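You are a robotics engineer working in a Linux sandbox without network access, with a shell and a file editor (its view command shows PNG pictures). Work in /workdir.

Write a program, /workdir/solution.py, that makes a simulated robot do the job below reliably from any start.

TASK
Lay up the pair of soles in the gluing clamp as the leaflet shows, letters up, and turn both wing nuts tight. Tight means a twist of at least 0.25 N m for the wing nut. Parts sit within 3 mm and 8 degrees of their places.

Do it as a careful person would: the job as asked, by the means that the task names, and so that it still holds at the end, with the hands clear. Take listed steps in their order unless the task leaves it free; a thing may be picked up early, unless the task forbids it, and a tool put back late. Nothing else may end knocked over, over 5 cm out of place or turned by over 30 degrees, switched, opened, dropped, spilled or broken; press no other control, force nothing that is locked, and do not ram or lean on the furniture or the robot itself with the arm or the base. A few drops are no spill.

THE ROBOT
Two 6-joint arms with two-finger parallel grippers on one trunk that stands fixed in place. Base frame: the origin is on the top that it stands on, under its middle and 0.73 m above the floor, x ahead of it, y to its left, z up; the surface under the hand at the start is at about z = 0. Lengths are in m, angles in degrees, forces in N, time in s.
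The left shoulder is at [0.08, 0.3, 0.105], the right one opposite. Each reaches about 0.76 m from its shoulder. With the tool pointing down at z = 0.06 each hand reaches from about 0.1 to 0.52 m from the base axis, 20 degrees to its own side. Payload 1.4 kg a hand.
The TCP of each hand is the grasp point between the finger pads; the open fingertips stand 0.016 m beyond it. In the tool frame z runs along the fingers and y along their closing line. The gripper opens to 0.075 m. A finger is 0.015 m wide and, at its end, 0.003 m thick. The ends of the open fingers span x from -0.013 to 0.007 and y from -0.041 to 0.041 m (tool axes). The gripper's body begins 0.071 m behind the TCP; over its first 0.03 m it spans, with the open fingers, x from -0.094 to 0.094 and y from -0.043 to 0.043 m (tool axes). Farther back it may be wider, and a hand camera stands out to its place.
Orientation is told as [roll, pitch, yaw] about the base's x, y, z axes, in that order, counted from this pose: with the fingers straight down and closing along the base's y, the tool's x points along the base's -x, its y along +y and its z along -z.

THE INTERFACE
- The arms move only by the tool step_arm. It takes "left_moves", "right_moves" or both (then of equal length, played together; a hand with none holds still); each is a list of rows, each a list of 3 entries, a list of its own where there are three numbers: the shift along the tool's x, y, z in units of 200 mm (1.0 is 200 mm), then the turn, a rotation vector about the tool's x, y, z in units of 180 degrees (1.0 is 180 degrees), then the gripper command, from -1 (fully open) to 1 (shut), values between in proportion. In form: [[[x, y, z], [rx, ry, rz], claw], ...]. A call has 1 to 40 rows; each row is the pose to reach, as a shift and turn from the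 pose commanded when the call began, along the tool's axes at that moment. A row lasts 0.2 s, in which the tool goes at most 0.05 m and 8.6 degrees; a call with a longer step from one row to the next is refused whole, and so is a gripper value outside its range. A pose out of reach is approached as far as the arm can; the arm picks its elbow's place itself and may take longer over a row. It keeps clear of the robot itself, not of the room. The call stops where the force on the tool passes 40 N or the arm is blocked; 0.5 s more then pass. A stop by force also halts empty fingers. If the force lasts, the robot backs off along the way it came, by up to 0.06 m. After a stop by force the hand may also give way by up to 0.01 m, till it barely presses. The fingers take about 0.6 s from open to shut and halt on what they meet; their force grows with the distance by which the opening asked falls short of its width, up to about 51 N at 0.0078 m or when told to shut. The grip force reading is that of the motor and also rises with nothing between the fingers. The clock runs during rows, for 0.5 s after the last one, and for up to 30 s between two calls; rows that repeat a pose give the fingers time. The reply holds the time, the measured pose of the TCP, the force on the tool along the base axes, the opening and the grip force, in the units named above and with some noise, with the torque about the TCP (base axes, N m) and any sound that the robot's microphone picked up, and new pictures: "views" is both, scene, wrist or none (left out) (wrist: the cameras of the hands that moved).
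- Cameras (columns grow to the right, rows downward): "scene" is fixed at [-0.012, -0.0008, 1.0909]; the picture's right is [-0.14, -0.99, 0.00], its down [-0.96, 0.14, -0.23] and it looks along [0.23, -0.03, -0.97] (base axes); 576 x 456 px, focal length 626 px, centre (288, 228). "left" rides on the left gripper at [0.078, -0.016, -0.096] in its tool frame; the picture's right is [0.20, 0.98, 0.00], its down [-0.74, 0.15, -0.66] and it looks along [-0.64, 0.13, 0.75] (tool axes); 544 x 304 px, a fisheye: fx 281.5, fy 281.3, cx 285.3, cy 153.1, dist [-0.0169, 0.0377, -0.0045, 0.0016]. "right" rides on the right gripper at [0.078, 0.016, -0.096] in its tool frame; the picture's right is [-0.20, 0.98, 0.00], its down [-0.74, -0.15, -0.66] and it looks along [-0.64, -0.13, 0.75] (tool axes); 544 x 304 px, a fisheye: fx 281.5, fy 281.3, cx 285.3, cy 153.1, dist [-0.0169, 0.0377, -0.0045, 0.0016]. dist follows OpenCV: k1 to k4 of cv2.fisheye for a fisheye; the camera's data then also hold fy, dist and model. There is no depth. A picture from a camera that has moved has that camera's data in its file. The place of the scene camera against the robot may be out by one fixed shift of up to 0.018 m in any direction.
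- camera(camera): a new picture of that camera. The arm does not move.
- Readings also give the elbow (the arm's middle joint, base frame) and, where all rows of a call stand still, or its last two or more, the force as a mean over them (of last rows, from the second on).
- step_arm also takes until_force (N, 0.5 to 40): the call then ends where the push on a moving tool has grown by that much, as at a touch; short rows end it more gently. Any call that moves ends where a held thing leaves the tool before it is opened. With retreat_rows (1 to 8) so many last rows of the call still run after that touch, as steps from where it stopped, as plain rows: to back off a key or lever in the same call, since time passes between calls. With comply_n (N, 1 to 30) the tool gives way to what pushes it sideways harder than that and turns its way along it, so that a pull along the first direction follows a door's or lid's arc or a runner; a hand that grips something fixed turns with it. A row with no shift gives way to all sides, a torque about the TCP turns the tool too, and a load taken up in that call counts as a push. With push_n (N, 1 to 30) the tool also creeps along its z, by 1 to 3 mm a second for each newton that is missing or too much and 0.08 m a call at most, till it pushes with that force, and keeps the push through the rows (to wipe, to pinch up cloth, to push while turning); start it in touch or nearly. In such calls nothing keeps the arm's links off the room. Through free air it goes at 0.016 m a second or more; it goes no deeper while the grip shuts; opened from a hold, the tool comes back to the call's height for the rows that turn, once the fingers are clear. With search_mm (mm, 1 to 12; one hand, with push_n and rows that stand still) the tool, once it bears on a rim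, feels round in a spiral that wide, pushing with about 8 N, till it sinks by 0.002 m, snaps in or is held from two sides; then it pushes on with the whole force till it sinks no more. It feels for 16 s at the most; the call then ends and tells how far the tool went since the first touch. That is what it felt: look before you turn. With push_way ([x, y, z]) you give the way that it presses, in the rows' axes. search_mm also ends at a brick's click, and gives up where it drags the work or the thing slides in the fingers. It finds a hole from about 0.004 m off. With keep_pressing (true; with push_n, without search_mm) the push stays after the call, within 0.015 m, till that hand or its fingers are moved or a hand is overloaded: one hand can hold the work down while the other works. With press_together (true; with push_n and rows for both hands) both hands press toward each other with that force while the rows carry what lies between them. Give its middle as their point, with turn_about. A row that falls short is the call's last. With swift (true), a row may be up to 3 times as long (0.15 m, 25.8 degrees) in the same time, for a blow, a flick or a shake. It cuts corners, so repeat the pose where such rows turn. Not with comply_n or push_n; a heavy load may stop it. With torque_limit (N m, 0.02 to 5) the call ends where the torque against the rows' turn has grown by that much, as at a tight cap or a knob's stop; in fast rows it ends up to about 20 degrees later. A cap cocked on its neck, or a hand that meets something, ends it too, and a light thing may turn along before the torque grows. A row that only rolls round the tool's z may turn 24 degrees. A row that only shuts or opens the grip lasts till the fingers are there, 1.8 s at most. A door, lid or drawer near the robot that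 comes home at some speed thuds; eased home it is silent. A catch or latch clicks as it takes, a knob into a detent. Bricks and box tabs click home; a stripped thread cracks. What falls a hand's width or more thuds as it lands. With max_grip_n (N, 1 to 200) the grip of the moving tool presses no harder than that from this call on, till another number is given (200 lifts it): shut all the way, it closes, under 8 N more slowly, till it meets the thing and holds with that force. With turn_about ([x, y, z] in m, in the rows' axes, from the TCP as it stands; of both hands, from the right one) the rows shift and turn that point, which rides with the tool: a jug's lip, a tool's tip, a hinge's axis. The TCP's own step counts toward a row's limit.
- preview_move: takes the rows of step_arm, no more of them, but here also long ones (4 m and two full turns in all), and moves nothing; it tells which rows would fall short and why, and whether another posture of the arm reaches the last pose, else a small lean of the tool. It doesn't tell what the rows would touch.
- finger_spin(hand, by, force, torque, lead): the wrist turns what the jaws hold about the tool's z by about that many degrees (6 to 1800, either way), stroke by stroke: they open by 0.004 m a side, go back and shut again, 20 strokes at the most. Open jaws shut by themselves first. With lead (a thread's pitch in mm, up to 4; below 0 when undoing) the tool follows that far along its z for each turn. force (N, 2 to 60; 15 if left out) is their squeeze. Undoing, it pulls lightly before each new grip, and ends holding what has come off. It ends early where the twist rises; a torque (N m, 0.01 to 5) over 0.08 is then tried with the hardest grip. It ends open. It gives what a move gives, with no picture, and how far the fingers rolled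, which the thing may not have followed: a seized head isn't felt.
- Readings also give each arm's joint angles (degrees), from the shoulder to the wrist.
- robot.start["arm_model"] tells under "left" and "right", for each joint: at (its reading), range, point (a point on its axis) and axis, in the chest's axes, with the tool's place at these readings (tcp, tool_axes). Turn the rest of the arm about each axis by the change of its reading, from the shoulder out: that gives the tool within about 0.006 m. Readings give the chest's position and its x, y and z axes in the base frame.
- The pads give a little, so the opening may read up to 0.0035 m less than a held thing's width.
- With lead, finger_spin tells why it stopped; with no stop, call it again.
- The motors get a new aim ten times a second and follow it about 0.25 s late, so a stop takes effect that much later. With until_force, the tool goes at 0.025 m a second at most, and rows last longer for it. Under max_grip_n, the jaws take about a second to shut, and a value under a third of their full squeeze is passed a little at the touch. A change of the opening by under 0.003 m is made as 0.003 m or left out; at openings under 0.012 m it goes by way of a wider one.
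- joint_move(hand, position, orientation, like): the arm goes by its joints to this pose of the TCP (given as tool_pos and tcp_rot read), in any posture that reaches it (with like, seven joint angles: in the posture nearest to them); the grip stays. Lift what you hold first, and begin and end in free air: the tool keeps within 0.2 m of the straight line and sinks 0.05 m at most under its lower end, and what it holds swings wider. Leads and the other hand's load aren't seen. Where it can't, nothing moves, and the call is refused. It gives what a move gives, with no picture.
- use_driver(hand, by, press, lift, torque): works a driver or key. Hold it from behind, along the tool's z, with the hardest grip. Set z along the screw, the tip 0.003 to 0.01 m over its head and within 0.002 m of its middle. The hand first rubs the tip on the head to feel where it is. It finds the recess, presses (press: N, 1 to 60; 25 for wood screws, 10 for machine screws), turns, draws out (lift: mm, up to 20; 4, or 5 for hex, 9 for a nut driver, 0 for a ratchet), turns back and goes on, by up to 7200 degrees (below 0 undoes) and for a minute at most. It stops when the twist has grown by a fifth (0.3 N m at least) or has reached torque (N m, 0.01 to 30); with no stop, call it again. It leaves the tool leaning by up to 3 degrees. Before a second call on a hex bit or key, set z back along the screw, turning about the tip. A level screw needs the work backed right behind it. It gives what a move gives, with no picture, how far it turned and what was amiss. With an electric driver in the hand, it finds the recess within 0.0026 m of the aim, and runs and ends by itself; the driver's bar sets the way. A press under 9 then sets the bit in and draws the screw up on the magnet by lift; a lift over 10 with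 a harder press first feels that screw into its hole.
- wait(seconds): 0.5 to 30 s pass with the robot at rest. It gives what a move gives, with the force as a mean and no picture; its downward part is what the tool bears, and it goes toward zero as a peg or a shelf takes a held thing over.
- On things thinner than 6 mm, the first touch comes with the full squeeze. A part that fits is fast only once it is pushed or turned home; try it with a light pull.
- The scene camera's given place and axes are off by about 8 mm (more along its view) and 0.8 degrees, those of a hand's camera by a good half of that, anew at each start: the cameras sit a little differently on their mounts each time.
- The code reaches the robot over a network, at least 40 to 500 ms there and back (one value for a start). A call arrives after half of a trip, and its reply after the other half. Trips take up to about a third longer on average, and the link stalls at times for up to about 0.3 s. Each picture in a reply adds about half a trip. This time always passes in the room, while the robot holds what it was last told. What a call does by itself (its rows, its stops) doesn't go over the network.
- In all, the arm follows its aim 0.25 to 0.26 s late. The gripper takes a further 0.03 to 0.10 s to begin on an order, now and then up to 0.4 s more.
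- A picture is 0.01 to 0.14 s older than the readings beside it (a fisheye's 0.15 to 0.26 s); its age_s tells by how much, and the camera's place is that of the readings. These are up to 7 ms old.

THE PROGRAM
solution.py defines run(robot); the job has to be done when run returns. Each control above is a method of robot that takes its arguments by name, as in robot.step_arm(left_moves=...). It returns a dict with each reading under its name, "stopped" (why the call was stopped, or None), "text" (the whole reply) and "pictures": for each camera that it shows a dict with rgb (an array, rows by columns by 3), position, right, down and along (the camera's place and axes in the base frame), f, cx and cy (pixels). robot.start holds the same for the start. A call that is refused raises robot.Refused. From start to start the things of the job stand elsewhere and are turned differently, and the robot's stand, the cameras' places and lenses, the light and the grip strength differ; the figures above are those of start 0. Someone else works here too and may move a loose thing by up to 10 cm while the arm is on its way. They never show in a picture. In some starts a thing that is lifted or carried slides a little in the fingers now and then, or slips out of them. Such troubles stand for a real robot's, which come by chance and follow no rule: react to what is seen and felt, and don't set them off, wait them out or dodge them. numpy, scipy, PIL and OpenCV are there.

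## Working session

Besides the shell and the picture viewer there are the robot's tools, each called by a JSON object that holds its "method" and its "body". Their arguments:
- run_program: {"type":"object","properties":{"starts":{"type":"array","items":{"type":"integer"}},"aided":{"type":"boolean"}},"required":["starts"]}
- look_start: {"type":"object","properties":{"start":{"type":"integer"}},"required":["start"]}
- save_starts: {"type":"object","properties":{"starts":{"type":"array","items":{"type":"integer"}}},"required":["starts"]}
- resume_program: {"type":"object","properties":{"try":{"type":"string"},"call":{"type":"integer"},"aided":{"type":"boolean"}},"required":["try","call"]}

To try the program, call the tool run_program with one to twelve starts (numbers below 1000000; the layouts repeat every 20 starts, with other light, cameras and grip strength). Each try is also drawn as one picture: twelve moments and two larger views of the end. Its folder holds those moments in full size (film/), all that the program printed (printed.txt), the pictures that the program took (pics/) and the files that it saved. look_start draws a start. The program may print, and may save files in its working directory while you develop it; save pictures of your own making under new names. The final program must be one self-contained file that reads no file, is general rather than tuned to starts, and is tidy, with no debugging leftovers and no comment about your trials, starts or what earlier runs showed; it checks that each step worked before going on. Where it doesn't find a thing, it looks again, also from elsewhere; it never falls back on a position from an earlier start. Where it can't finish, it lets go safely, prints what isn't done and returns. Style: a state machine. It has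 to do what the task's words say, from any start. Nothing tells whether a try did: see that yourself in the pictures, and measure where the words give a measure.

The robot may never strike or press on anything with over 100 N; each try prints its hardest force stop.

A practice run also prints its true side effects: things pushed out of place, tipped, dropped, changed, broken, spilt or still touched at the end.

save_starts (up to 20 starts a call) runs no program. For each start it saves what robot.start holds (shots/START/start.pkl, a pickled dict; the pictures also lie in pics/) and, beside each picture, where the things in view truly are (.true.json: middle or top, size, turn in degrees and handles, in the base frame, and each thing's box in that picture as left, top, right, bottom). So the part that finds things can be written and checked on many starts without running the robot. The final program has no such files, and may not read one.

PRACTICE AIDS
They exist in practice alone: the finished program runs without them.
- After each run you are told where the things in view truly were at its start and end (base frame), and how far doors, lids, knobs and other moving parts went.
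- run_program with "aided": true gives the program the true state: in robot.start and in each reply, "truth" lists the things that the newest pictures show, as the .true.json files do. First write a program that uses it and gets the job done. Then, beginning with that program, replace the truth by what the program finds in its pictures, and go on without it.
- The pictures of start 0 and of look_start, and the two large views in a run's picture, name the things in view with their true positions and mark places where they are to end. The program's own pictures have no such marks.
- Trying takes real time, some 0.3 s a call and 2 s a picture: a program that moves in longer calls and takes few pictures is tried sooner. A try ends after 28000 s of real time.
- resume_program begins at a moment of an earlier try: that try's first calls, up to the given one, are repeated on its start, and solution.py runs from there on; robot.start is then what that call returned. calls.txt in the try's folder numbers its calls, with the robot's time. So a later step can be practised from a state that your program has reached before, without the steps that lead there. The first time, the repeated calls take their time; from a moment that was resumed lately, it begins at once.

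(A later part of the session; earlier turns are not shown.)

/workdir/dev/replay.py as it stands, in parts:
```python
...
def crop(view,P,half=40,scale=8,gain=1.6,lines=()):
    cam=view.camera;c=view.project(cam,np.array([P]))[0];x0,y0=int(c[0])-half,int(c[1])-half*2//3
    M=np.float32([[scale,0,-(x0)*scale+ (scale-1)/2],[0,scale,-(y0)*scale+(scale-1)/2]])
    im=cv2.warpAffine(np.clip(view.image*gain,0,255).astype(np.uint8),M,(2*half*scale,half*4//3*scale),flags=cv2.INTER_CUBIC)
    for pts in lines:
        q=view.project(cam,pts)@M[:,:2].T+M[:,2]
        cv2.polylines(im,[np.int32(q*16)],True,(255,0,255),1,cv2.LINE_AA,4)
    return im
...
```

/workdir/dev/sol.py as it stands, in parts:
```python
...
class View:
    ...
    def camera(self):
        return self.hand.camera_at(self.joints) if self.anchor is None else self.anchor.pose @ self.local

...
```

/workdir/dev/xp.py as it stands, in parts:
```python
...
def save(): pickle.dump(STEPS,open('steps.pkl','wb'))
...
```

```bash
cd /workdir && sed -n '421,$p' src/g_job.py
```

```text
            note("The fingers did not close well on the", part.name)
            rig.jaws(hand, grasp.opening)
            rig.move(hand, [backed(hand.pose, Planner.LIFT)], stride=0.01)
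            grasp.cost += 4
            return self.search
        self.origin, seated = part.pose, inverse(hand.pose) @ part.pose
        seated[1, 3] += (inverse(grasp.pose) - seated)[1, 3]
        self.filter.put(part, hand, hand.pose @ seated, np.array([MM, 0.6 * MM, 0.6 * MM, 0.7, 1.5, 1.5]))
        hand.held, self.misses = part, 0
        if part.kind in FOAM and not grasp.tipping:
            part.prisms = build(part.kind, part.side, min(1.0, hand.width / grasp.width))
        rig.move(hand, [above(hand.pose, Planner.LIFT)], stride=6 * MM)
        if self.holding() and not grasp.tipping:
            self.measure_held(rig.look(hand), part)
        return self.carry

    def holding(self):
        gone = "left the tool" in str(self.rig.stopped)
        return not gone and self.leg.hand.width > 0.6 * self.leg.grasp.width - 2 * MM

    def slid(self):
        """Whether the part sits so differently in the fingers that the plan may not hold."""
        change = between(inverse(self.leg.grasp.pose), self.part.local)
        return length(change[:3]) > 8 * MM or (self.part.long and length(change[3:]) > 10)

    def target(self, height=0.0):
        """The tool's pose that holds the part at a height over where it is to be let go."""
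        goal = self.leg.target
        if self.leg.final:
            goals = self.seat.goals(self.bed)
            goal = goals[np.einsum("nij,ij->n", goals[:, :3, :3], goal[:3, :3]).argmax()]
        return above(goal, height) @ inverse(self.part.local)

    def carry(self):
        """Take the part over its place and line it up there."""
        hand, rise = self.leg.hand, self.seat.rise if self.leg.final else 8 * MM
        if not self.holding():
            return self.dropped
        if self.slid() or min(hand.room(self.target()), hand.room(self.target(rise))) < 0.8:
            self.leg.grasp.cost += 4
            return self.plan
        arrived = self.go(hand, self.hover(hand, self.target(), rise + 8 * MM))
        for height in (4 * MM, MM):
            if not self.holding():
                return self.dropped
            if not arrived:
                return self.plan
            view = self.look(hand)
            if self.leg.grasp.tipping:
                return self.set_right
            if self.leg.final and not self.clamp_in_place(view):
                note("The clamp is not where it was")
                self.bed.local = None
                return self.survey
            self.measure_held(view, self.part)
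            if self.slid():
                return self.plan
            arrived = self.rig.move(hand, [self.target(rise + height)], stride=5 * MM)
        return self.insert if self.leg.final else self.set_down

    @property
    def height(self):
        """How high the held part is over the place where it is to be let go."""
        return (self.leg.hand.pose - self.target())[2, 3]

    def lower(self, start, end, stage, aside=np.eye(4)):
        """Lower the held part in stages; tells whether nothing held it up."""
        hand = self.leg.hand
        for height in np.linspace(start, end, int(np.ceil(max(start - end, 0) / stage)) + 1)[1:]:
            self.rig.move(hand, [aside @ self.target(height)], stride=3 * MM)
            if hand.force[2] > TOUCH or not self.holding():
                return False
        return True

    def set_right(self):
        """Set the leaning part on its edge and draw the lower finger out from under it."""
        hand = self.leg.hand
        self.rig.move(hand, [self.target()], stride=4 * MM)
        self.lower(0, -10 * MM, 3 * MM)
        self.rig.jaws(hand, self.leg.grasp.width + 7 * MM)
        self.rig.move(hand, [shift(*-Planner.DRAW * unit(hand.pose[:2, 2])) @ hand.pose], stride=3 * MM)
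        self.let_go(self.board, self.leg.rest, 0.045)
        return self.plan

    def set_down(self):
        """Put the part down on the board, to be taken anew."""
        self.lower(8 * MM, -0.5 * MM, 5 * MM)
        if not self.holding():
            return self.dropped
        self.let_go(self.board, self.leg.rest, 0.045)
        return self.plan

    def let_go(self, parent, pose, height):
        hand = self.leg.hand
        self.rig.jaws(hand, self.leg.grasp.opening - 2 * MM)
        self.filter.put(self.part, parent, pose, doubt(1.5, 0.4, 0.3, 1.5))
        self.part.prisms = build(self.part.kind, self.part.side)
        hand.held = None
        self.rig.move(hand, [above(hand.pose, Planner.LIFT), self.hover(hand, hand.pose, height)], stride=8 * MM)

    def insert(self):
        """Lower the part between the pins or onto the stud."""
        hand, seat, part, rig = self.leg.hand, self.seat, self.part, self.rig
        entered = self.lower(seat.rise, seat.rise - 11 * MM, 3 * MM) if seat.side else self.find_stud()
        if entered and part.kind != "nut":
            entered = self.lower(self.height, 10 * MM if part.kind == "bar" else -1.5 * MM, 7 * MM)
        if entered and part.kind == "bar":
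            self.work_in()
        if not self.holding():
            return self.dropped
        for other in self.laid[-4:]:
            self.filter.loosen(other, doubt(0.6, 0.3, 0.1, 0.4))
        self.measure_held(self.look(hand), part, may_slide=False)
        if not self.sits(inverse(self.bed.pose) @ part.pose, 2.5 * MM if seat.side else 5 * MM, 3.5 * MM):
            note("The", part.name, "did not go down into its place")
            self.misses += 1
            rig.move(hand, [above(hand.pose, seat.rise + 4 * MM - self.height)], stride=5 * MM)
            return self.plan
        if part.kind == "nut":
            return self.start_thread
        self.let_go(self.bed, self.place @ turn(2, heading(inverse(self.place) @ part.pose)), max(seat.rise, 0.045))
        return self.check_bar if part.kind == "bar" else self.check

    def find_stud(self):
        """Get the part's hole over the stud, with light pecks round about if it lands on the stud's top."""
        hand, expected = self.leg.hand, self.seat.rise - 4 * MM
        top, deepest = expected, (np.inf, None)
        for peck in PECKS:
            # A peck that went much deeper than a later one was in the hole after all.
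            aside = shift(*unit(hand.pose[:2, :2].T).T @ peck)
            if deepest[0] < top - 3 * MM:
                aside, deepest = deepest[1], (np.inf, None)
            raised = above(hand.pose, max(top + 5 * MM - self.height, 0))
            self.rig.move(hand, [raised, aside @ self.target(top + 5 * MM), aside @ self.target(top + 3 * MM)], 3 * MM)
            self.lower(top + 3 * MM, top - 7 * MM, 2 * MM, aside)
            if not self.holding():
                break
            if self.height < top - 3 * MM:
                # The stud's axis and top tell better than the camera how the part sits in the fingers.
                felt = shift(*(self.place - self.part.pose)[:2, 3], expected - top)
                self.filter.put(self.part, hand, felt @ self.part.pose, doubt(0.6, 0.6, 0.6, 0.8))
                return True
            top = max(top, self.height)
            if self.height < deepest[0]:
                deepest = self.height, shift(*(hand.pose - self.target())[:2, 3])
        return False

    def work_in(self):
        """Wag a bar down its stud, past the thread's end and into the grooves; this squares up the pads."""
        hand, phases = self.leg.hand, np.arange(1, 55) * 30 * RAD
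        sizes = np.minimum(np.linspace(4, 0, len(phases)), 1)
        heights = np.maximum(10 * MM - 0.6 * MM * np.arange(len(phases)), -2 * MM)
        for sense in (1, -1, 1):
            wags = [flat(size * 1.5 * MM * np.cos(1.5 * phase), size * 2.5 * MM * np.sin(1.5 * phase), height,
                         size * 6 * np.sin(phase)) for phase, size, height in zip(sense * phases, sizes, heights)]
            self.rig.move(hand, [self.place @ wag @ inverse(self.place) @ self.target() for wag in wags])
            if self.height < 3.5 * MM or not self.holding():
                break
            self.rig.move(hand, [self.target(12 * MM)], stride=3 * MM)

    def sits(self, pose, across, up):
        """Whether a pose in the bed's frame is that of the current seat."""
        error = inverse(self.seat.pose) @ pose
        period = {"bar": 180, "washer": 1, "nut": 1}.get(self.seat.kind, 360)
        heights = carry(error, self.part.points)[:, 2] - self.part.points[:, 2]
        return (length(error[:2, 3]) < across and heights.max() < up
                and abs(wrap(heading(error), period)) < 4)

    def check(self):
        """See that the part lies in its place."""
        if not self.measure_resting(self.look(self.leg.hand), self.part, doubt(4, 3, 4, 6)):
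            return self.search
        if not self.sits(self.part.local, 2.5 * MM, 3.5 * MM):
            note("The", self.part.name, "lies out of place")
            return self.plan
        self.seat.part = self.part
        return self.choose

    def check_bar(self):
        """See from the side that the bar lies down in the grooves, and not on their rims."""
        hand, bar = self.leg.hand, self.part
        cocked = [shift(y=-y) @ turn(0, 9 * np.sign(y)) @ shift(y=y) for y in (0.01, -0.01)]
        changes, level, seen = [np.eye(4), shift(z=GROOVE_DEPTH)] + cocked, bar.local, False
        for pose in sorted((hand.pose @ shift(y=y) for y in (0.085, -0.085)), key=lambda pose: -hand.room(pose)):
            self.go(hand, self.hover(hand, pose, 0))
            view = self.look(hand)
            poses = [self.bed.pose @ level @ change for change in changes]
            if self.likeliest(view, bar, poses, doubt(0.6, 0.15, 0.15, 1), 0.45):
                seen = True
                if self.sits(bar.local, 2.5 * MM, 2 * MM):
                    self.seat.part = bar
                    return self.choose
        note("The bar lies out of place")
        return self.plan if seen else self.search

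    def dropped(self):
        """Take it that the part has fallen under the hand."""
        note("The", self.part.name, "slipped out of the fingers")
        self.let_go(self.board, self.part.pose, Planner.LIFT)
        return self.search

    def start_thread(self):
        """Leave the nut to the stud, and keep the grip for the first stroke."""
        self.first = inverse(self.place) @ self.target()
        self.strokes, self.misses, self.snug = 0, 0, False
        self.filter.put(self.part, self.bed, self.place @ self.first @ self.part.local, doubt(0.3, 1, 0.3, 3))
        self.first[2, 3], self.leg.hand.held = HUB_GRIP, None
        return self.run_down

    @property
    def turned(self):
        """How far the hand has gone clockwise in this stroke."""
        return 90 - wrap(heading(inverse(self.place) @ self.leg.hand.pose) - heading(self.first) + 90)

    def swept(self, pose, start, end):
        """The pose carried clockwise round the stud from one angle to another."""
        angles = np.linspace(start, end, int(abs(end - start) / 7.5) + 2)[1:]
        return [self.place @ turn(2, -angle) @ inverse(self.place) @ pose for angle in angles]

    def run_down(self):
        """Turn the nut to the stroke's end, unless it comes to bear; the first strokes press it into the thread."""
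        hand = self.leg.hand
        options = {"push_n": 5} if self.strokes % STROKES < 2 else {}
        free = self.rig.move(hand, self.swept(hand.pose, 0, 180 - self.turned), torque_limit=TIGHT, **options)
        if hand.width < HUB_NARROWEST:
            return self.seek_hub
        self.snug = not free
        return self.tighten if self.snug else self.regrip

    def tighten(self):
        """Go on slowly with the stroke till the nut stands a firm twist."""
        hand = self.leg.hand
        for _ in range(12):
            if self.turned > 170:
                break
            self.rig.move(hand, self.swept(hand.pose, 0, min(174 - self.turned, 60)), swing=2, torque_limit=2 * TIGHT)
            if hand.width >= HUB_NARROWEST:
                self.rig.move(hand, self.swept(hand.pose, 0, 5))
            if hand.width < HUB_NARROWEST:
                return self.seek_hub
            if hand.torque[2] > FIRM:
                return self.release if self.strokes >= FEWEST_STROKES else self.back_off
        return self.regrip

    def open_round_nut(self, opening=0.06):
        """Open the fingers wider than the wings; shut ones are first lifted out from between them."""
        hand = self.leg.hand
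        if hand.width < HUB_NARROWEST:
            self.rig.move(hand, [above(hand.pose, 25 * MM)], stride=5 * MM)
        self.rig.jaws(hand, opening)

    def take_hub(self, angle):
        """Turn the open hand to an angle of the stroke and close it on the hub, as much lower as the nut has gone."""
        hand, rig = self.leg.hand, self.rig
        sink = RUN if self.snug and self.strokes > FEWEST_STROKES else min(self.strokes % STROKES * PITCH / 2, RUN)
        rig.move(hand, self.swept(above(self.place @ self.first, -sink), self.turned, angle))
        if self.strokes % 3 == 0:
            self.look(hand)
        rig.reach(hand, above(self.place @ turn(2, -angle) @ self.first, -sink), 3 * MM)
        rig.jaws(hand, 0)
        if not HUB_NARROWEST <= hand.width < HUB_WIDEST:
            return self.seek_hub
        return self.tighten if self.snug else self.run_down

    def regrip(self):
        """Open and turn back for the next stroke."""
        self.strokes += 1
        if self.strokes == 2 * STROKES:
            return self.leave_nut
        self.open_round_nut()
        return self.take_hub(0)

    def seek_hub(self):
        """The fingers have shut over the hub, on the washer or on the wings: try again a little farther round."""
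        hand, angle = self.leg.hand, (self.turned - 35) % 180
        note("The fingers are off the nut's hub")
        self.misses += 1
        if self.misses > 10:
            return self.leave_nut
        if hand.width < 2 * WASHER_RADIUS:
            self.first[2, 3] += -2 * MM if hand.width < HUB_NARROWEST else 2 * MM
        self.open_round_nut(FULL_OPENING)
        self.clamp_in_place(self.look(hand))
        return self.take_hub(angle)

    def back_off(self):
        """The nut has jammed high on the stud: undo the stroke and begin it anew."""
        hand = self.leg.hand
        self.tries += 4
        self.rig.move(hand, self.swept(hand.pose, 0, -self.turned))
        return self.run_down if self.tries < self.TRIES else self.leave_nut

    def leave_nut(self):
        """The thread has not taken the nut: look where it is."""
        note("The nut did not run down the stud")
        self.open_round_nut()
        return self.search

    def release(self):
        """Let go of the tight nut."""
        hand = self.leg.hand
        pose = above(self.place, -RUN) @ turn(2, heading(inverse(self.place) @ hand.pose) + WING_LAG)
        self.open_round_nut()
        self.filter.put(self.part, self.bed, pose, doubt(0.3, 0.5, 0.3, 3))
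        self.rig.move(hand, [above(hand.pose, 0.03)], stride=8 * MM)
        self.seat.part = self.part
        return self.choose

    def give_up(self):
        """Put down whatever is in the fingers."""
        for hand in self.hands:
            if hand.held is not None:
                gap = self.relief().gap(hand.pose[None], self.shape(hand), 0)[0]
                self.rig.move(hand, [above(hand.pose, -gap)], stride=5 * MM)
                self.let_go(self.board, self.part.pose, 0.045)
        return self.finish

    def finish(self):
        """Take the hands away and tell what is left undone."""
        for hand in self.hands:
            self.park(hand)
        left = [seat.name for seat in self.seats if seat.part is None]
        note("Not done: " + ", ".join(left) if left else "The soles are laid up and both wing nuts are tight")


def run(robot):
    Job(robot).run()
```

```bash
cd /workdir && ls runs/045_start616 runs/045_start616/pics | head -40; sed -n 445,460p runs/045_start616/calls.txt; cat dev/srstat.py; cat dev/xp.py
```

```text
runs/045_start616:
calls.txt
film
film.png
pics
printed.txt
solution.py

runs/045_start616/pics:
000_left.json
000_left.png
000_right.json
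000_right.png
000_scene.json
000_scene.png
002_left.json
002_left.png
005_left.json
005_left.png
007_left.json
007_left.png
010_left.json
010_left.png
014_left.json
014_left.png
016_left.json
016_left.png
019_left.json
019_left.png
021_left.json
021_left.png
025_right.json
025_right.png
028_right.json
028_right.png
030_right.json
030_right.png
033_right.json
033_right.png
035_right.json
445 790.8 s step_arm
446 790.9 s camera
447 792.8 s step_arm
448 793.9 s step_arm
449 795.0 s step_arm
450 796.0 s step_arm
451 797.3 s step_arm
452 798.6 s step_arm
453 801.2 s step_arm
454 802.3 s step_arm
455 804.7 s step_arm
456 813.4 s step_arm
457 820.6 s step_arm
458 820.8 s camera
459 822.5 s step_arm
460 822.6 s camera
from rp import *
import sys,re
for d in sorted(glob.glob('/workdir/runs/*/fits.pkl')):
    name=d.split('/')[-2]
    if name[:3] not in sys.argv[1:]: continue
    t=open(d.replace('fits.pkl','trace.txt')).read()
    a=[int(x) for x in re.findall(r'\[(\d+)\] carry -> set_right',t)];b=[int(x) for x in re.findall(r'\[(\d+)\] set_right ->',t)]
    if not a: continue
    L=unstream(d.replace('fits','log'))
    for i,j in zip(a,b):
        out=[]
        for n,k,o in L[i+1:j+1]:
            h='right' if 'right_moves' in k else 'left';F=o[h+'_contact_force']
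            out.append(('J' if 'max_grip_n' in k else '')+'%.0f/%.0f'%(F[2],np.hypot(*F[:2]))+('!' if o['stopped'] else ''))
        print(name,i,h[0],'w%.0f'%(L[i+1][2][h+'_width']*1e3),*out,flush=True)
import os; os.environ['OMP_NUM_THREADS']=os.environ['OPENBLAS_NUM_THREADS']='1'
import sys; sys.path.insert(0,'/workdir/dev')
from truth import *
cv2.setNumThreads(1)
import sol,time,traceback,glob
class Stream:
    def __init__(s,name): s.name,s.n,s.f=name,0,None
    def append(s,x):
        s.f=s.f or open(s.name,'wb');pickle.dump(x,s.f);s.f.flush();s.n+=1
    def extend(s,xs): [s.append(x) for x in xs]
    def __len__(s): return s.n
def unstream(name):
    out=[]
    with open(name,'rb') as f:
        try:
            while 1: out.append(pickle.load(f))
        except (EOFError,pickle.UnpicklingError): pass
    return out[0] if len(out)==1 and isinstance(out[0],list) else out
LOG=Stream('log.pkl');FITS=Stream('fits.pkl');CLOCK=[0]
TR=[]
def tprint(*a):
    if not TR: TR.append(open('trace.txt','w'))
    print('[%d]'%(len(LOG)-1),*a,flush=True,file=TR[0])
def _note(*a):
    a=[('%.2f'%x if isinstance(x,float) else x) for x in a]
    tprint('##',*a)
    if a[0]!='Step:' and a[0][0].isupper(): print('[%d]'%(len(LOG)-1),*a)
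sol.note=_note
class Rec:
    def __init__(s,r): s.r=r; s.start=r.start; s.Refused=r.Refused
    def __getattr__(s,n):
        def f(**k):
            t=time.time();o=getattr(s.r,n)(**k);o['wall']=(t,time.time());LOG.append((n,k,o));CLOCK[0]=o.get('clock',CLOCK[0])
            if o.get('stopped'): tprint('STOP',o['stopped'])
            elif 'out of reach' in o['text'] or 'would meet' in o['text']: tprint('TEXT',o['text'].split('\n')[-1])
            if 'sound' in o: tprint('SOUND',o['sound'])
            return o
        return f
def snapshot(job):
    F=job.filter
    return dict(errors=[h.errors.copy() for h in job.hands],joints=[h.joints.copy() for h in job.hands],width=[h.width for h in job.hands],gain=[h.gain for h in job.hands],cov=F.covariance.astype(np.float32),
      bodies=[(None if b.parent is None else 'bed' if b.parent is job.bed else b.parent.name,None if b.local is None else b.local.copy()) for b in F.bodies],
      seats=[None if s.part is None else job.parts.index(s.part) for s in job.seats],reading=[h.reading.copy() for h in job.hands],claw=[h.claw for h in job.hands])
def restore(j,snap):
    F=j.filter
    for i,(h,e,q,w,g) in enumerate(zip(j.hands,snap['errors'],snap['joints'],snap['width'],snap['gain'])):
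        h.errors,h.joints,h.width,h.gain,h.held=e.copy(),q,w,g,None
        if 'reading' in snap: h.reading,h.claw=snap['reading'][i],snap['claw'][i];h.aim=h.reading
    par={None:None,'bed':j.bed,'board':j.board,'left':j.hands[0],'right':j.hands[1]}
    for b,(p,l) in zip(F.bodies,snap['bodies']):
        b.parent,b.local=par[p],l;b.prisms=build(b.kind,b.side)
        if b.parent in j.hands:
            b.parent.held=b
            if b.kind in FOAM: b.prisms=build(b.kind,b.side,min(1,b.parent.width/.051))
    F.covariance=snap['cov'].astype(float);F.covariance+=1e-12*np.eye(F.size)
    for st,i in zip(j.seats,snap['seats']): st.part=None if i is None else j.parts[i]
    if j.board.local is not None: F.furniture=furniture(j.board)
STEPS={}
def instrument(job):
    F=job.filter;obs=F.observe
    def observe(view,bodies,needed=.5):
        snap=snapshot(job);b=bodies[0];p0=b.pose;c0=view.camera;view.edges=None
        q=obs(view,bodies,needed);d=between(inverse(c0)@p0,inverse(view.camera)@b.pose)
        if view.anchor is not None or getattr(job,'now','')=='survey':
            if q>.55 and view.anchor is not None and job.now!='survey': tprint('   cand',b.name,'q%.2f'%q,fmt(b.pose))
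            return q
        FITS.append(dict(call=len(LOG)-1,hand=view.hand.name,bodies=[F.bodies.index(x) for x in bodies],q=q,before=snap,after=snapshot(job)))
        t='%s q%.2f n%d d%.1fmm %.1fdeg'%(b.name,q,0 if view.edges is None else len(view.edges.points),length(d[:3])*1e3,length(d[3:]))
        if b is not job.bed:
            if job.seat and b.parent is not None and job.bed.known and length((job.bed.pose@job.seat.pose-b.pose)[:2,3])<.03: t+=' seat'+fmt(inverse(job.bed.pose@job.seat.pose)@b.pose)
            else: t+=' '+fmt(b.pose)
        tprint(' fit',t);return q
    F.observe=observe
    def run(state=None):
        state=state or job.survey;t0=time.time()
        job.leg=job.leg or Leg(job.hands[0],None,None)
        while state is not None:
            name=job.now=state.__name__
            if name=='choose': STEPS[len(LOG)-1]=snapshot(job);tprint('t=%.0f wall %.0f'%(CLOCK[0],time.time()-t0))
            if name=='regrip': h=job.leg.hand;tprint('## stroke',job.strokes,'%.0f z %.1f'%(job.turned,(h.pose-job.place@job.first)[2,3]*1e3),h.torque,h.force)
            state=state()
            if name=='choose' and job.seat: tprint('## Step:',job.seat.name)
            if name=='tighten': h=job.leg.hand;tprint('## tighten',job.strokes,'%.0f'%job.turned,h.torque,h.force)
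            if name=='survey' and job.bed.known: tprint('survey: bed',fmt(job.bed.pose),'board',fmt(job.board.pose),*['\n     %s %s'%(p.name,fmt(p.pose) if p.known else 'LOST') for p in job.parts if p not in job.laid])
            if name=='plan' and job.leg and state.__name__ in('approach','carry'):
                l=job.leg;tprint('leg',l.hand.name,'final' if l.final else 'relay','grasp',fmt(l.grasp.pose@DOWN),'to',fmt(l.target))
            elif name=='grip': tprint('grip width %.1f'%(job.leg.hand.width*1e3),'inhand',job.part.parent in job.hands and fmt(inverse(job.part.local)@DOWN))
            elif (name,state and state.__name__) not in(('approach','grip'),('choose','plan'),('carry','insert'),('carry','set_down'),('insert','check'),('run_down','regrip'),('regrip','run_down'),('check','choose')): tprint(name,'->',state and state.__name__)
        tprint('wall %.0fs'%(time.time()-t0),'clock',CLOCK[0],'cpu %.0f'%time.process_time())
    job.run=run
def save(): pickle.dump(STEPS,open('steps.pkl','wb'))
def aided_survey(job,truth):
    B=bodies_of(truth);free=list(job.filter.bodies);F=job.filter
    for b,p in B:
        m=[x for x in free if (x.kind,x.side)==(b.kind,b.side)][0];free.remove(m)
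        F.put(m,None,p,doubt(1,.2,.05,.5) if m in(job.bed,job.board) else doubt(3,.3,.2,2))
    F.furniture=furniture(job.board)
    for h in job.hands:
        for x,y,yaw,pitch in ((.39,.30,0,-8),(.24,.32,0,0),(.24,.14,-20,0),(.38,.14,-20,-15),(.26,.10,-90,0))+(((.24,.48,10,0),(.38,.46,10,-12)) if h.side<0 else ()):
            T=tool_at((x,y*h.side,.135),yaw*h.side,pitch)
            job.go(h,job.hover(h,T,0));v=job.look(h);F.observe_fingers(v)
    return job.choose
class Dummy:
    def __init__(s,start): s.start=start
def main(robot,patch=None,resume=None):
    r=Rec(robot);state=None
    if resume:
        d=glob.glob('/workdir/runs/%s*'%resume[0])[0];start=unstream(d+'/log.pkl')[0][2]
        job=Job(Dummy(start));job.rig.robot=r;restore(job,pickle.load(open(d+'/steps.pkl','rb'))[resume[1]])
        LOG.append(('start',{},start));LOG.extend([('old',{},{})]*resume[1]);state=job.choose
    else: LOG.append(('start',{},r.start));job=Job(r)
    instrument(job)
    try:
        if patch: patch(job,r)
        job.run(state)
    except Exception: traceback.print_exc()
    finally: save()

def mid(robot,name,call,body):
    """resume in the middle of a step, from the snapshot of the fit at that call"""
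    r=Rec(robot);d=glob.glob('/workdir/runs/%s*'%name)[0];L=unstream(d+'/log.pkl');start=L[0][2]
    job=Job(Dummy(start));job.rig.robot=r;restore(job,[f for f in unstream(d+'/fits.pkl') if f['call']==call][-1]['after'])
    LOG.append(('start',{},start));LOG.extend([('old',{},{})]*call);del L
    instrument(job);job.now='mid'
    job.seat=next((s for s in job.seats if s.part is None),None)
    try: body(job,r)
    except Exception: traceback.print_exc()
    finally: save()

def drops(prob,kinds=None,near=.15,again=0.):
    """practice only: let parts fall during a carry, to have fallen parts to recover"""
    def patch(job,r):
        rng=np.random.default_rng(int(r.start['pictures']['left']['rgb'].sum()));done=set();real=Rec.__getattr__(r,'step_arm')
        def step_arm(**k):
            hand=job.leg.hand;key=hand.name+'_moves'
            if job.now=='carry' and hand.held is not None and key in k and len(k[key])>=7 and job.seat not in done and (kinds is None or job.part.kind in kinds):
                rows=k[key];P=np.array([(hand.pose@nudged(np.eye(4),np.r_[np.array(x[0])*.2,np.array(x[1])*180])@job.part.local)[:3,3] for x in rows])
                ok=[i for i in range(2,len(rows)-1) if length((P[i-1]-job.bed.pose[:3,3])[:2])<near]
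                if ok:
                    if rng.random()>=again: done.add(job.seat)
                    if rng.random()<prob:
                        i=int(rng.choice(ok));w=min(1,max(-1,1-2*(hand.width+.012)/.075))
                        rows=[[a,b,w if n>=i else c] for n,(a,b,c) in enumerate(rows[:i+2])]
                        real(**{**k,key:rows});o=real(**{key:[[[0,0,0],[0,0,0],1]]*2})
                        tprint('DROP',job.part.name,'at bed',np.round(carry(inverse(job.bed.pose),P[i-1])*1e3))
                        o=dict(o);o['stopped']='the held thing left the tool';return o
            return real(**k)
        r.step_arm=step_arm
    return patch

def after_drop(pose,index=None,hand=1,searches=0,steps=1):
    """body for mid(): look for the fallen part round a place and go on for some steps"""
    def body(job,r):
        part=[p for p in job.parts if p.local is None][0] if index is None else job.parts[index]
        job.filter.put(part,job.board,pose,doubt(5,5,5,5));job.choose();job.part=part;job.leg=Leg(job.hands[hand],None,None);job.searches=searches
        real=job.choose;n=[0]
        def choose():
            n[0]+=1
            return job.finish if n[0]>=steps else real()
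        job.choose=choose;job.run(job.search)
    return body

def fresh(robot,count,steps=1,patch=None):
    """resume a run without logs: the first `count` seats are filled; survey anew and go on for some steps"""
    r=Rec(robot);start=dict(robot.start)
    start['pictures']={n:robot.camera(camera=n)['pictures'][n] for n in ('left','right')}
    LOG.append(('start',{},start));job=Job(Dummy(start));job.rig.robot=r
    for seat,part in zip(job.seats[:count],job.parts):
        seat.part,part.parent,part.local=part,job.bed,seat.pose;job.filter.forget(part,doubt(1,.4,.3,1))
    instrument(job);real=job.choose;n=[0]
    def choose():
        n[0]+=1
        return job.finish if n[0]>steps else real()
    job.choose=choose
    try:
        if patch: patch(job,r)
        job.run()
    except Exception: traceback.print_exc()
    finally: save()
```

```bash
cd /workdir && cat src/a_shapes.py | sed -n 1,260p
```

```text
"""Lay up a pair of soles in the gluing clamp and tighten both wing nuts.

The hand cameras see everything. Known shapes of the parts are matched to the
pictures, and one Kalman filter keeps the parts' poses together with the
errors of the arms and of the camera mounts. A state machine takes the parts
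in the leaflet's order and checks each step before it goes on.
Lengths are in metres and angles in degrees.
"""
import itertools

import cv2
import numpy as np
from scipy.interpolate import CubicSpline
from scipy.ndimage import gaussian_filter1d
from scipy.spatial.transform import Rotation

MM = 1e-3
RAD = np.pi / 180


# ---------------------------------------------------------------- frames

def turn(axis, degrees):
    """A 4 x 4 turn about axis 0, 1 or 2."""
    i, j = (axis + 1) % 3, (axis + 2) % 3
    pose = np.eye(4)
    pose[i, i] = pose[j, j] = np.cos(degrees * RAD)
    pose[j, i] = np.sin(degrees * RAD)
    pose[i, j] = -pose[j, i]
    return pose


def shift(x=0.0, y=0.0, z=0.0):
    pose = np.eye(4)
    pose[:3, 3] = x, y, z
    return pose


def flat(x, y, z, yaw):
    return shift(x, y, z) @ turn(2, yaw)


def above(pose, height):
    return shift(z=height) @ pose


def inverse(pose):
    back = np.eye(4)
    back[:3, :3] = pose[:3, :3].T
    back[:3, 3] = -pose[:3, :3].T @ pose[:3, 3]
    return back


def carry(pose, points):
    return np.asarray(points) @ pose[:3, :3].T + pose[:3, 3]


def carry_all(poses, points):
    """The same points in each of many frames."""
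    return points @ poses[:, :3, :3].transpose(0, 2, 1) + poses[:, None, :3, 3]


def nudged(pose, step):
    """The pose shifted by step[:3] and turned about its origin by step[3:]."""
    moved = shift(*(pose[:3, 3] + step[:3]))
    moved[:3, :3] = cv2.Rodrigues(np.asarray(step[3:], float) * RAD)[0] @ pose[:3, :3]
    return moved


def between(start, end):
    """The step with which nudged() takes start to end."""
    spin = Rotation.from_matrix(end[:3, :3] @ start[:3, :3].T).as_rotvec(degrees=True)
    return np.r_[end[:3, 3] - start[:3, 3], spin]


def heading(pose):
    return np.arctan2(pose[1, 0], pose[0, 0]) / RAD


def tilt(pose):
    return np.arccos(np.clip(pose[2, 2], -1, 1)) / RAD


def wrap(degrees, period=360):
    return (degrees + period / 2) % period - period / 2


def dot(first, second):
    return np.einsum("...i,...i->...", first, second)


def length(vectors):
    return np.sqrt(dot(vectors, vectors))


def unit(vectors):
    return vectors / (length(vectors)[..., None] + 1e-12)


def twists(axes, point):
    """World twists of shifts along the axes and of turns about them at a point."""
    columns = np.zeros((6, 6))
    columns[:3, :3] = axes
    columns[:3, 3:] = np.cross(point, axes.T).T * RAD
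    columns[3:, 3:] = axes * RAD
    return columns


# ---------------------------------------------------------------- shapes

# Colour of an upward face and how much its brightness varies.
COLOURS = {
    "mat": ((33, 60, 62), 0.18), "table": ((100, 78, 50), 0.22),
    "steel": ((90, 94, 93), 0.2), "metal": ((85, 87, 85), 0.7),
    "black": ((36, 36, 36), 0.22), "white": ((140, 140, 134), 0.18),
    "pink": ((130, 62, 86), 0.18), "wood": ((118, 90, 53), 0.18),
    "red": ((105, 40, 35), 0.18), "paper": ((130, 130, 125), 0.6),
    "zinc": ((82, 85, 84), 0.35), "mirrored mat": ((38, 58, 60), 0.3), "mirrored stack": ((66, 55, 50), 0.3),
}

TABLE_Z, BOARD_Z, BATTEN_Z = 0.0, 10 * MM, 17 * MM
BOARD_SIZE = np.array([330, 880]) * MM
PLATE, PIN_TOP, STUD_TOP = 8 * MM, 47 * MM, 78 * MM
STUD_X, SOLE_Y, GROOVE_DEPTH = 42 * MM, 51.8 * MM, 3 * MM
THICKNESS = {"outsole": 8 * MM, "midsole": 10 * MM, "footbed": 8 * MM, "pad": 17 * MM,
             "bar": 10 * MM, "washer": 8 * MM, "nut": 11 * MM}
FOAM = ("midsole", "footbed")
GLUED = ("outsole", *FOAM)
SOLES = (*GLUED, "pad")
PINS = np.array([(77, 19.5), (61, 78), (-77, 33.5), (-77, 73.5)]) * MM
LEFT_SOLE = np.array([
    (82.9, -16.1), (82.5, -7.3), (79.3, 1.1), (74.5, 8.6), (68.7, 15.4), (61.9, 21.2),
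    (54.2, 25.8), (46.0, 29.3), (37.4, 31.6), (28.6, 33.0), (19.6, 33.3), (10.7, 32.9),
    (1.8, 31.9), (-7.0, 30.6), (-15.9, 29.3), (-24.8, 28.3), (-33.6, 27.3), (-42.6, 26.7),
    (-51.5, 26.4), (-60.4, 25.3), (-68.9, 22.6), (-76.0, 17.3), (-80.8, 9.8), (-82.5, 1.1),
    (-80.4, -7.6), (-75.1, -14.7), (-67.5, -19.4), (-58.9, -21.5), (-50.0, -21.7), (-41.0, -21.0),
    (-32.2, -19.8), (-23.3, -18.9), (-14.4, -18.7), (-5.5, -19.7), (3.2, -21.7), (11.8, -24.3),
    (20.3, -27.1), (28.8, -29.8), (37.5, -31.9), (46.3, -33.0), (55.3, -33.4), (64.2, -32.6),
    (72.7, -29.9), (79.5, -24.3),
]) * MM
WING = np.array([(7, 1), (16, 4), (24, 12), (24.5, 19), (21, 23), (15, 22.5), (7, 10)]) * MM
HUB_RADIUS, HUB_TOP, LEAD_IN, WASHER_RADIUS = 8.5 * MM, THICKNESS["nut"], 5.2 * MM, 11 * MM
BATTEN_X = np.array([-99, -3]) * MM
BATTEN_Y = np.array([-371, -273, -175, 175, 273, 371]) * MM


def sole_outline(side, count=64):
    """Anticlockwise outline with the toe toward +x; side is 1 for left, -1 for right."""
    ring = np.vstack([LEFT_SOLE, LEFT_SOLE[:1]])
    run = np.r_[0, np.cumsum(length(np.diff(ring, axis=0)))]
    points = CubicSpline(run, ring, bc_type="periodic")(np.arange(count) * run[-1] / count)
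    return (points * [1, side])[::side]


def circle(radius, middle=(0, 0), count=20):
    angles = np.arange(count) * 2 * np.pi / count
    return np.c_[np.cos(angles), np.sin(angles)] * radius / np.cos(np.pi / count) + middle


def oblong(size, corner=0.5 * MM):
    angles = np.linspace(0, 90, 5 if corner > MM else 2)
    arcs = [np.c_[np.cos((angles + 90 * k) * RAD), np.sin((angles + 90 * k) * RAD)] * corner
            + (np.divide(size, 2) - corner) * signs
            for k, signs in enumerate([(1, 1), (-1, 1), (-1, -1), (1, -1)])]
    return np.vstack(arcs)


def slab(ring, low, high):
    """The part of an outline between two values of x."""
    kept = []
    for a, b in zip(ring, np.roll(ring, -1, axis=0)):
        if low <= a[0] <= high:
            kept.append(a)
        kept += [a + (b - a) * (x - a[0]) / (b[0] - a[0]) for x in (low, high)
                 if (a[0] - x) * (b[0] - x) < 0]
    return np.array(kept)


def spread(ring, step):
    """Points about `step` apart on a closed outline, with their directions."""
    sides = np.roll(ring, -1, axis=0) - ring
    counts = np.round(length(sides) / step).astype(int)
    counts[(counts == 0) & (length(sides) > 1.2 * MM)] = 1
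    points = [a + side * (k + 0.5) / n for a, side, n in zip(ring, sides, counts) for k in range(n)]
    return np.array(points), np.repeat(unit(sides), counts, axis=0)


class Prism:
    """An outline, with holes running clockwise, drawn out along z."""

    def __init__(self, rings, low, high, colour, place=None, step=5 * MM):
        self.rings, self.low, self.high, self.colour = rings, low, high, colour
        self.place = np.eye(4) if place is None else place
        self.corners = np.vstack(rings)
        self.sides = np.vstack([np.roll(r, -1, axis=0) - r for r in rings])
        self.before = np.vstack([r - np.roll(r, 1, axis=0) for r in rings])
        self.points, self.ways = map(np.vstack, zip(*(spread(r, step) for r in rings)))
        self.box = np.array([[*self.corners.min(0), low], [*self.corners.max(0), high]])

    def edges(self, eye):
        """Points and directions of the edges that may show from the eye."""
        def facing(points, ways):
            return ways[:, 1] * (eye[0] - points[:, 0]) > ways[:, 0] * (eye[1] - points[:, 1])

        walls = facing(self.points, self.ways)
        points, ways = [], []
        faces = [(self.high, walls | (eye[2] > self.high)), (self.low, walls | (eye[2] < self.low))]
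        for z, shown in faces[:1 + (self.high - self.low > MM)]:
            points.append(np.c_[self.points[shown], np.full(shown.sum(), z)])
            ways.append(np.c_[self.ways[shown], np.zeros(shown.sum())])
        rims = self.corners[facing(self.corners, self.sides) != facing(self.corners, self.before)]
        for z in np.arange(self.low + 3 * MM, self.high - 2 * MM, 4 * MM):
            points.append(np.c_[rims, np.full(len(rims), z)])
            ways.append(np.tile([0, 0, 1.0], (len(rims), 1)))
        return np.vstack(points), np.vstack(ways)

    def hit(self, eye, rays):
        """Indices of the rays that meet the prism, their range, and whether on a wall."""
        low, high = (self.box - eye)[..., None] / np.where(np.abs(rays) < 1e-9, 1e-9, rays).T.copy()
        enter, leave = np.minimum(low, high), np.maximum(low, high)
        near = np.flatnonzero(np.maximum(enter.max(0), 0) < leave.min(0))
        if not len(near):
            return near, np.zeros(0), np.zeros(0, bool)
        rays, enter, leave = rays[near], enter[2, near, None], leave[2, near, None]
        offset = self.corners - eye[:2]
        cross = rays[:, :1] * self.sides[:, 1] - rays[:, 1:2] * self.sides[:, 0] + 1e-15
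        share = (offset[:, 0] * rays[:, 1:2] - offset[:, 1] * rays[:, :1]) / cross
        reach = (offset[:, 0] * self.sides[:, 1] - offset[:, 1] * self.sides[:, 0]) / cross
        reach = np.where((share >= 0) & (share < 1), reach, np.inf)
        on_face = (reach < enter).sum(1) % 2 == 1
        walls = np.where((reach >= np.maximum(enter, 0)) & (reach < leave), reach, np.inf)
        return near, np.where(on_face, enter[:, 0], walls.min(1, initial=np.inf)), ~on_face

    def samples(self, step):
        """Points on both faces, about `step` apart."""
        rim = spread(self.rings[0], step)[0] if len(self.rings[0]) < 20 else self.rings[0]
        inner = np.vstack([rim.mean(0) + scale * (rim - rim.mean(0)) for scale in (1, 0.75, 0.45)])
        return np.vstack([np.c_[inner, np.full(len(inner), self.low)], np.c_[rim, np.full(len(rim), self.high)]])


def build(kind, side, squash=1.0):
    """The prisms of a thing, whose origin is the middle of its underside; foam narrows in a grip."""
    if kind == "board":
        return [Prism([oblong(BOARD_SIZE - 10 * MM)], BOARD_Z - 0.01 * MM, BOARD_Z, "mat", step=12 * MM),
                Prism([oblong(BOARD_SIZE)], 0, BOARD_Z - 0.01 * MM, "table", step=1)] + [
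            Prism([oblong((8 * MM, 44 * MM)) + (x, y)], BOARD_Z, BATTEN_Z, "wood")
            for x in BATTEN_X for y in BATTEN_Y]
    if kind == "bed":
        pins = [Prism([circle(3 * MM, pin * [1, y], 12)], PLATE, PIN_TOP - 3 * MM, "metal")
                for pin in PINS for y in (1, -1)]
        studs = [Prism([circle(4 * MM, (x, 0), 16)], PLATE, STUD_TOP - 0.5 * MM, "metal")
                 for x in (STUD_X, -STUD_X)]
        return [Prism([oblong((0.2, 0.2), 8 * MM)], 0, PLATE, "steel", step=4 * MM)] + pins + studs
    if kind == "nut":
        hub = Prism([circle(HUB_RADIUS), circle(4 * MM, count=12)[::-1]], 0, HUB_TOP, "zinc", step=2 * MM)
        return [hub] + [Prism([WING], -1.7 * MM, 1.7 * MM, "zinc", place=turn(2, yaw) @ turn(0, 90),
                              step=2 * MM) for yaw in (0, 180)]
    high = THICKNESS[kind]
    hole = circle(4.5 * MM, count=16)[::-1]
    if kind == "washer":
```

```bash
cd /workdir && ls runs/045_start616/pics | grep -E '^4[3-6]' ; cat runs/047_start616/printed.txt | tail -20; cat runs/047_start616/solution.py; python3 - <<'E'
from PIL import Image
import glob
fs=[f for f in sorted(glob.glob('/workdir/runs/045_start616/pics/4[4-6]*_left.png'))][:4]
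print(fs)
ims=[Image.open(f) for f in fs]
W=Image.new('RGB',(544*2,304*2))
for i,im in enumerate(ims): W.paste(im,((i%2)*544,(i//2)*304))
W=W.resize((W.width*3//2,W.height*3//2))
W.save('/tmp/v.png')
E
```

```text
431_left.json
431_left.png
442_left.json
442_left.png
445_left.json
445_left.png
447_left.json
447_left.png
451_right.json
451_right.png
453_right.json
453_right.png
463_right.json
463_right.png
465_right.json
465_right.png
467_right.json
467_right.png
stopped in row 10 (left hand): the force on the tool passed its limit at 40 N (the readings are from after the stop); the commanded pose is now the measured one [('left_tool_pos', [0.2975, 0.0304, 0.0263]), ('left_contact_force', [-0.5, 1.6, 0.7]), ('left_width', 0.0194), ('right_tool_pos', [0.2522, -0.4646, 0.1371]), ('right_contact_force', [-0.5, -0.4, -0.2]), ('right_width', 0.0749)]
def run(robot):
    s=robot.start
    print(s['stopped'],[(k,s[k]) for k in s if 'contact' in k or 'tool_pos' in k or 'width' in k])
['/workdir/runs/045_start616/pics/442_left.png', '/workdir/runs/045_start616/pics/445_left.png', '/workdir/runs/045_start616/pics/447_left.png']
```

View /tmp/v.png

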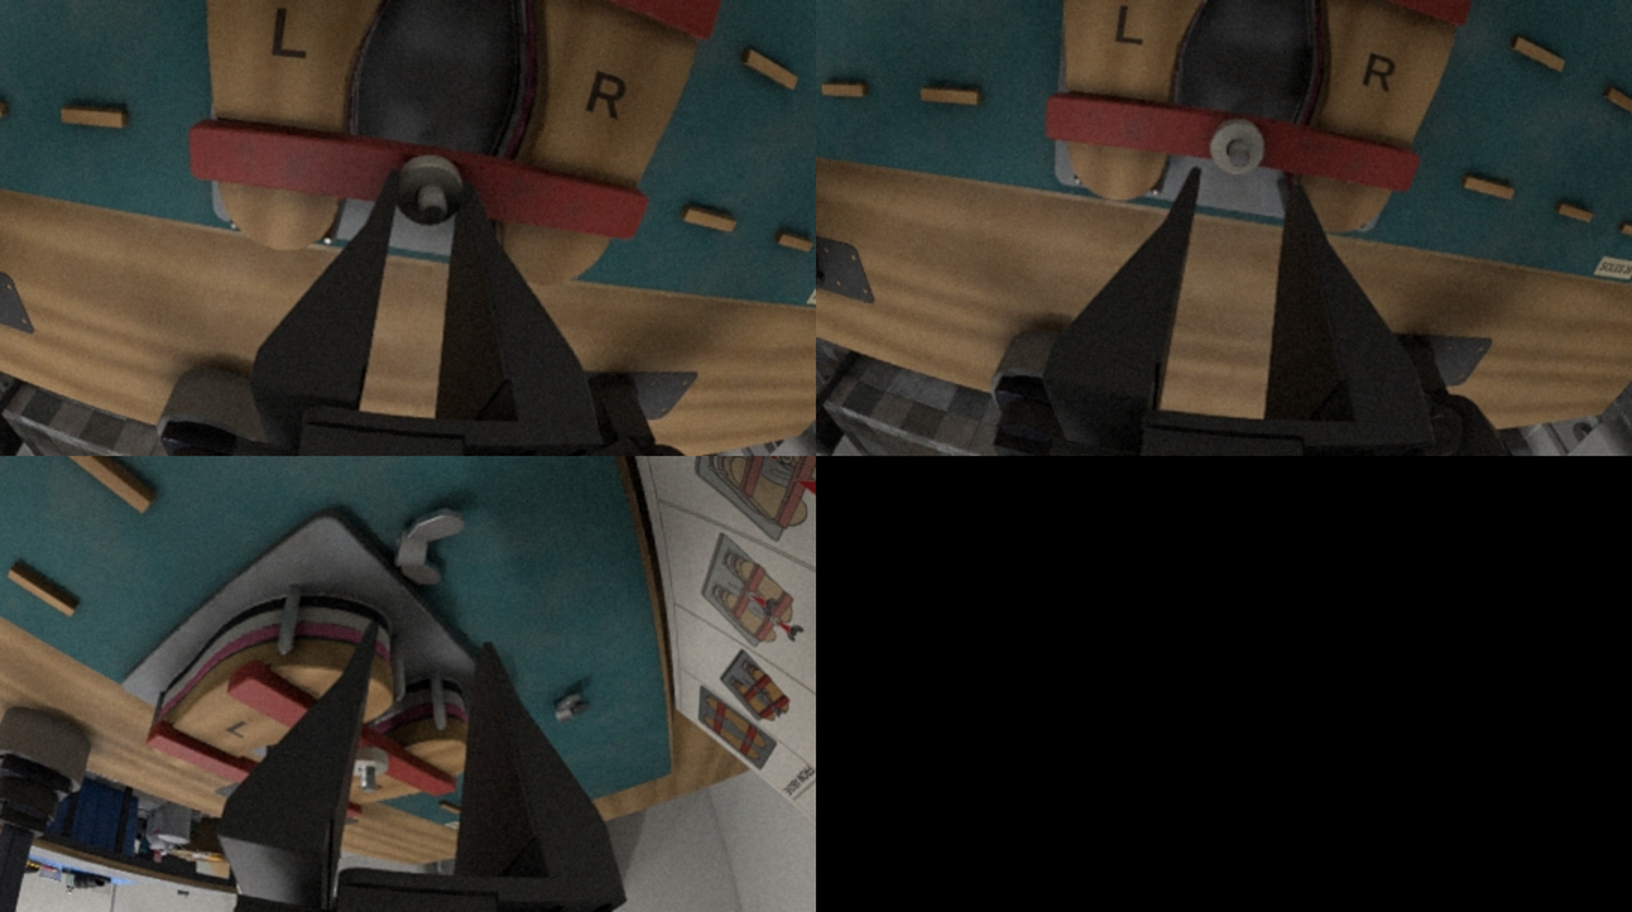

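```bash
cd /workdir && cat > solution.py <<'E'
def run(robot):
    s=robot.start
    print(s['stopped'],[(k,s[k]) for k in s if 'left' in k and 'joint' not in k])
    robot.camera(camera='left'); robot.camera(camera='scene')
E
```

```text
(no output)
```

{"method": "resume_program", "body": {"try": "045_start616", "call": 453}}

```text
start 616: the program ran to its end; ended at 802 s after 2 calls; force stops 1, the hardest at 40 N; side effects: none; picture: runs/048_start616/film.png
truly, at the start (base frame, m): steel clamp bed middle [0.293, -0.116, 0.049], turned -90.0 degrees; black left outsole middle [0.291, 0.058, 0.021], turned -3.0 degrees; white left midsole middle [0.291, -0.292, 0.022], turned 2.0 degrees; pink left footbed middle [0.291, 0.156, 0.021], turned -2.0 degrees; left wooden pressure pad middle [0.452, 0.212, 0.019], turned 90.0 degrees; black right outsole middle [0.291, -0.485, 0.021], turned 3.0 degrees; white right midsole middle [0.291, 0.257, 0.022], turned -2.0 degrees; pink right footbed middle [0.291, -0.387, 0.021], turned 2.0 degrees; right wooden pressure pad middle [0.452, -0.444, 0.019], turned -90.0 degrees; red clamp bar middle [0.48, -0.011, 0.015], turned -90.0 degrees; white nylon washer middle [0.405, -0.174, 0.014], turned -90.0 degrees; red clamp bar middle [0.48, -0.221, 0.015], turned -90.0 degrees; white nylon washer middle [0.402, 0.092, 0.014], turned -40.0 degrees; wing nut middle [0.414, -0.053, 0.019], turned 47.0 degrees; wing nut middle [0.428, -0.233, 0.019], turned 89.0 degrees; teal work board middle [0.343, -0.116, 0.009], turned -90.0 degrees
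truly, at the end (base frame, m): steel clamp bed middle [0.291, -0.115, 0.049], turned -90.0 degrees; black left outsole middle [0.289, -0.063, 0.022], turned 1.0 degrees; white left midsole middle [0.289, -0.064, 0.031], turned 0.0 degrees; pink left footbed middle [0.289, -0.063, 0.04], turned 0.0 degrees; left wooden pressure pad middle [0.29, -0.064, 0.052], turned 0.0 degrees; black right outsole middle [0.29, -0.167, 0.022], turned -1.0 degrees; white right midsole middle [0.29, -0.167, 0.031], turned 0.0 degrees; pink right footbed middle [0.291, -0.167, 0.04], turned 0.0 degrees; right wooden pressure pad middle [0.292, -0.168, 0.052], turned 1.0 degrees; red clamp bar middle [0.249, -0.115, 0.063], turned -89.0 degrees; white nylon washer middle [0.332, -0.115, 0.072], turned 57.0 degrees; red clamp bar middle [0.332, -0.115, 0.063], turned 91.0 degrees; white nylon washer middle [0.248, -0.115, 0.072], turned 91.0 degrees; wing nut middle [0.315, 0.011, 0.022], turned 34.0 degrees; wing nut middle [0.426, -0.234, 0.018], turned 89.0 degrees; teal work board middle [0.341, -0.115, 0.009], turned -90.0 degrees
stopped in row 10 (left hand): the force on the tool passed its limit at 40 N (the readings are from after the stop); the commanded pose is now the measured one [('left_tool_pos', [0.2975, 0.0304, 0.0263]), ('left_tcp_rot', [61.2, 8.6, -140.7]), ('left_contact_force', [-0.5, 1.6, 0.7]), ('left_torque', [-0.07, 0.0, -0.06]), ('left_width', 0.0194), ('left_grip_force', 0.2), ('left_elbow', [0.0849, 0.2529, 0.3668]), ('stopped in row 10 (left hand)', 'the force on the tool passed its limit at 40 N (the readings are from after the stop); the commanded pose is now the measured one')]
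```

```bash
cd /workdir && cp bak/solution_045.py solution.py; ls runs | tail -2; ls runs/048*/pics
```

```text
047_start616
048_start616
504_left.json
504_left.png
505_scene.json
505_scene.png
```

```bash
cd /workdir && python3 - <<'E'
from PIL import Image
a=Image.open('runs/048_start616/pics/504_left.png').resize((1088,608),Image.LANCZOS)
b=Image.open('runs/048_start616/pics/505_scene.png').crop((160,130,360,290)).resize((760,608),Image.LANCZOS)
W=Image.new('RGB',(1848,608));W.paste(a,(0,0));W.paste(b,(1088,0))
import numpy as np
W=Image.fromarray(np.clip(np.array(W)*1.6,0,255).astype('uint8'));W.save('/tmp/v.png')
E
```

```text
(no output)
```

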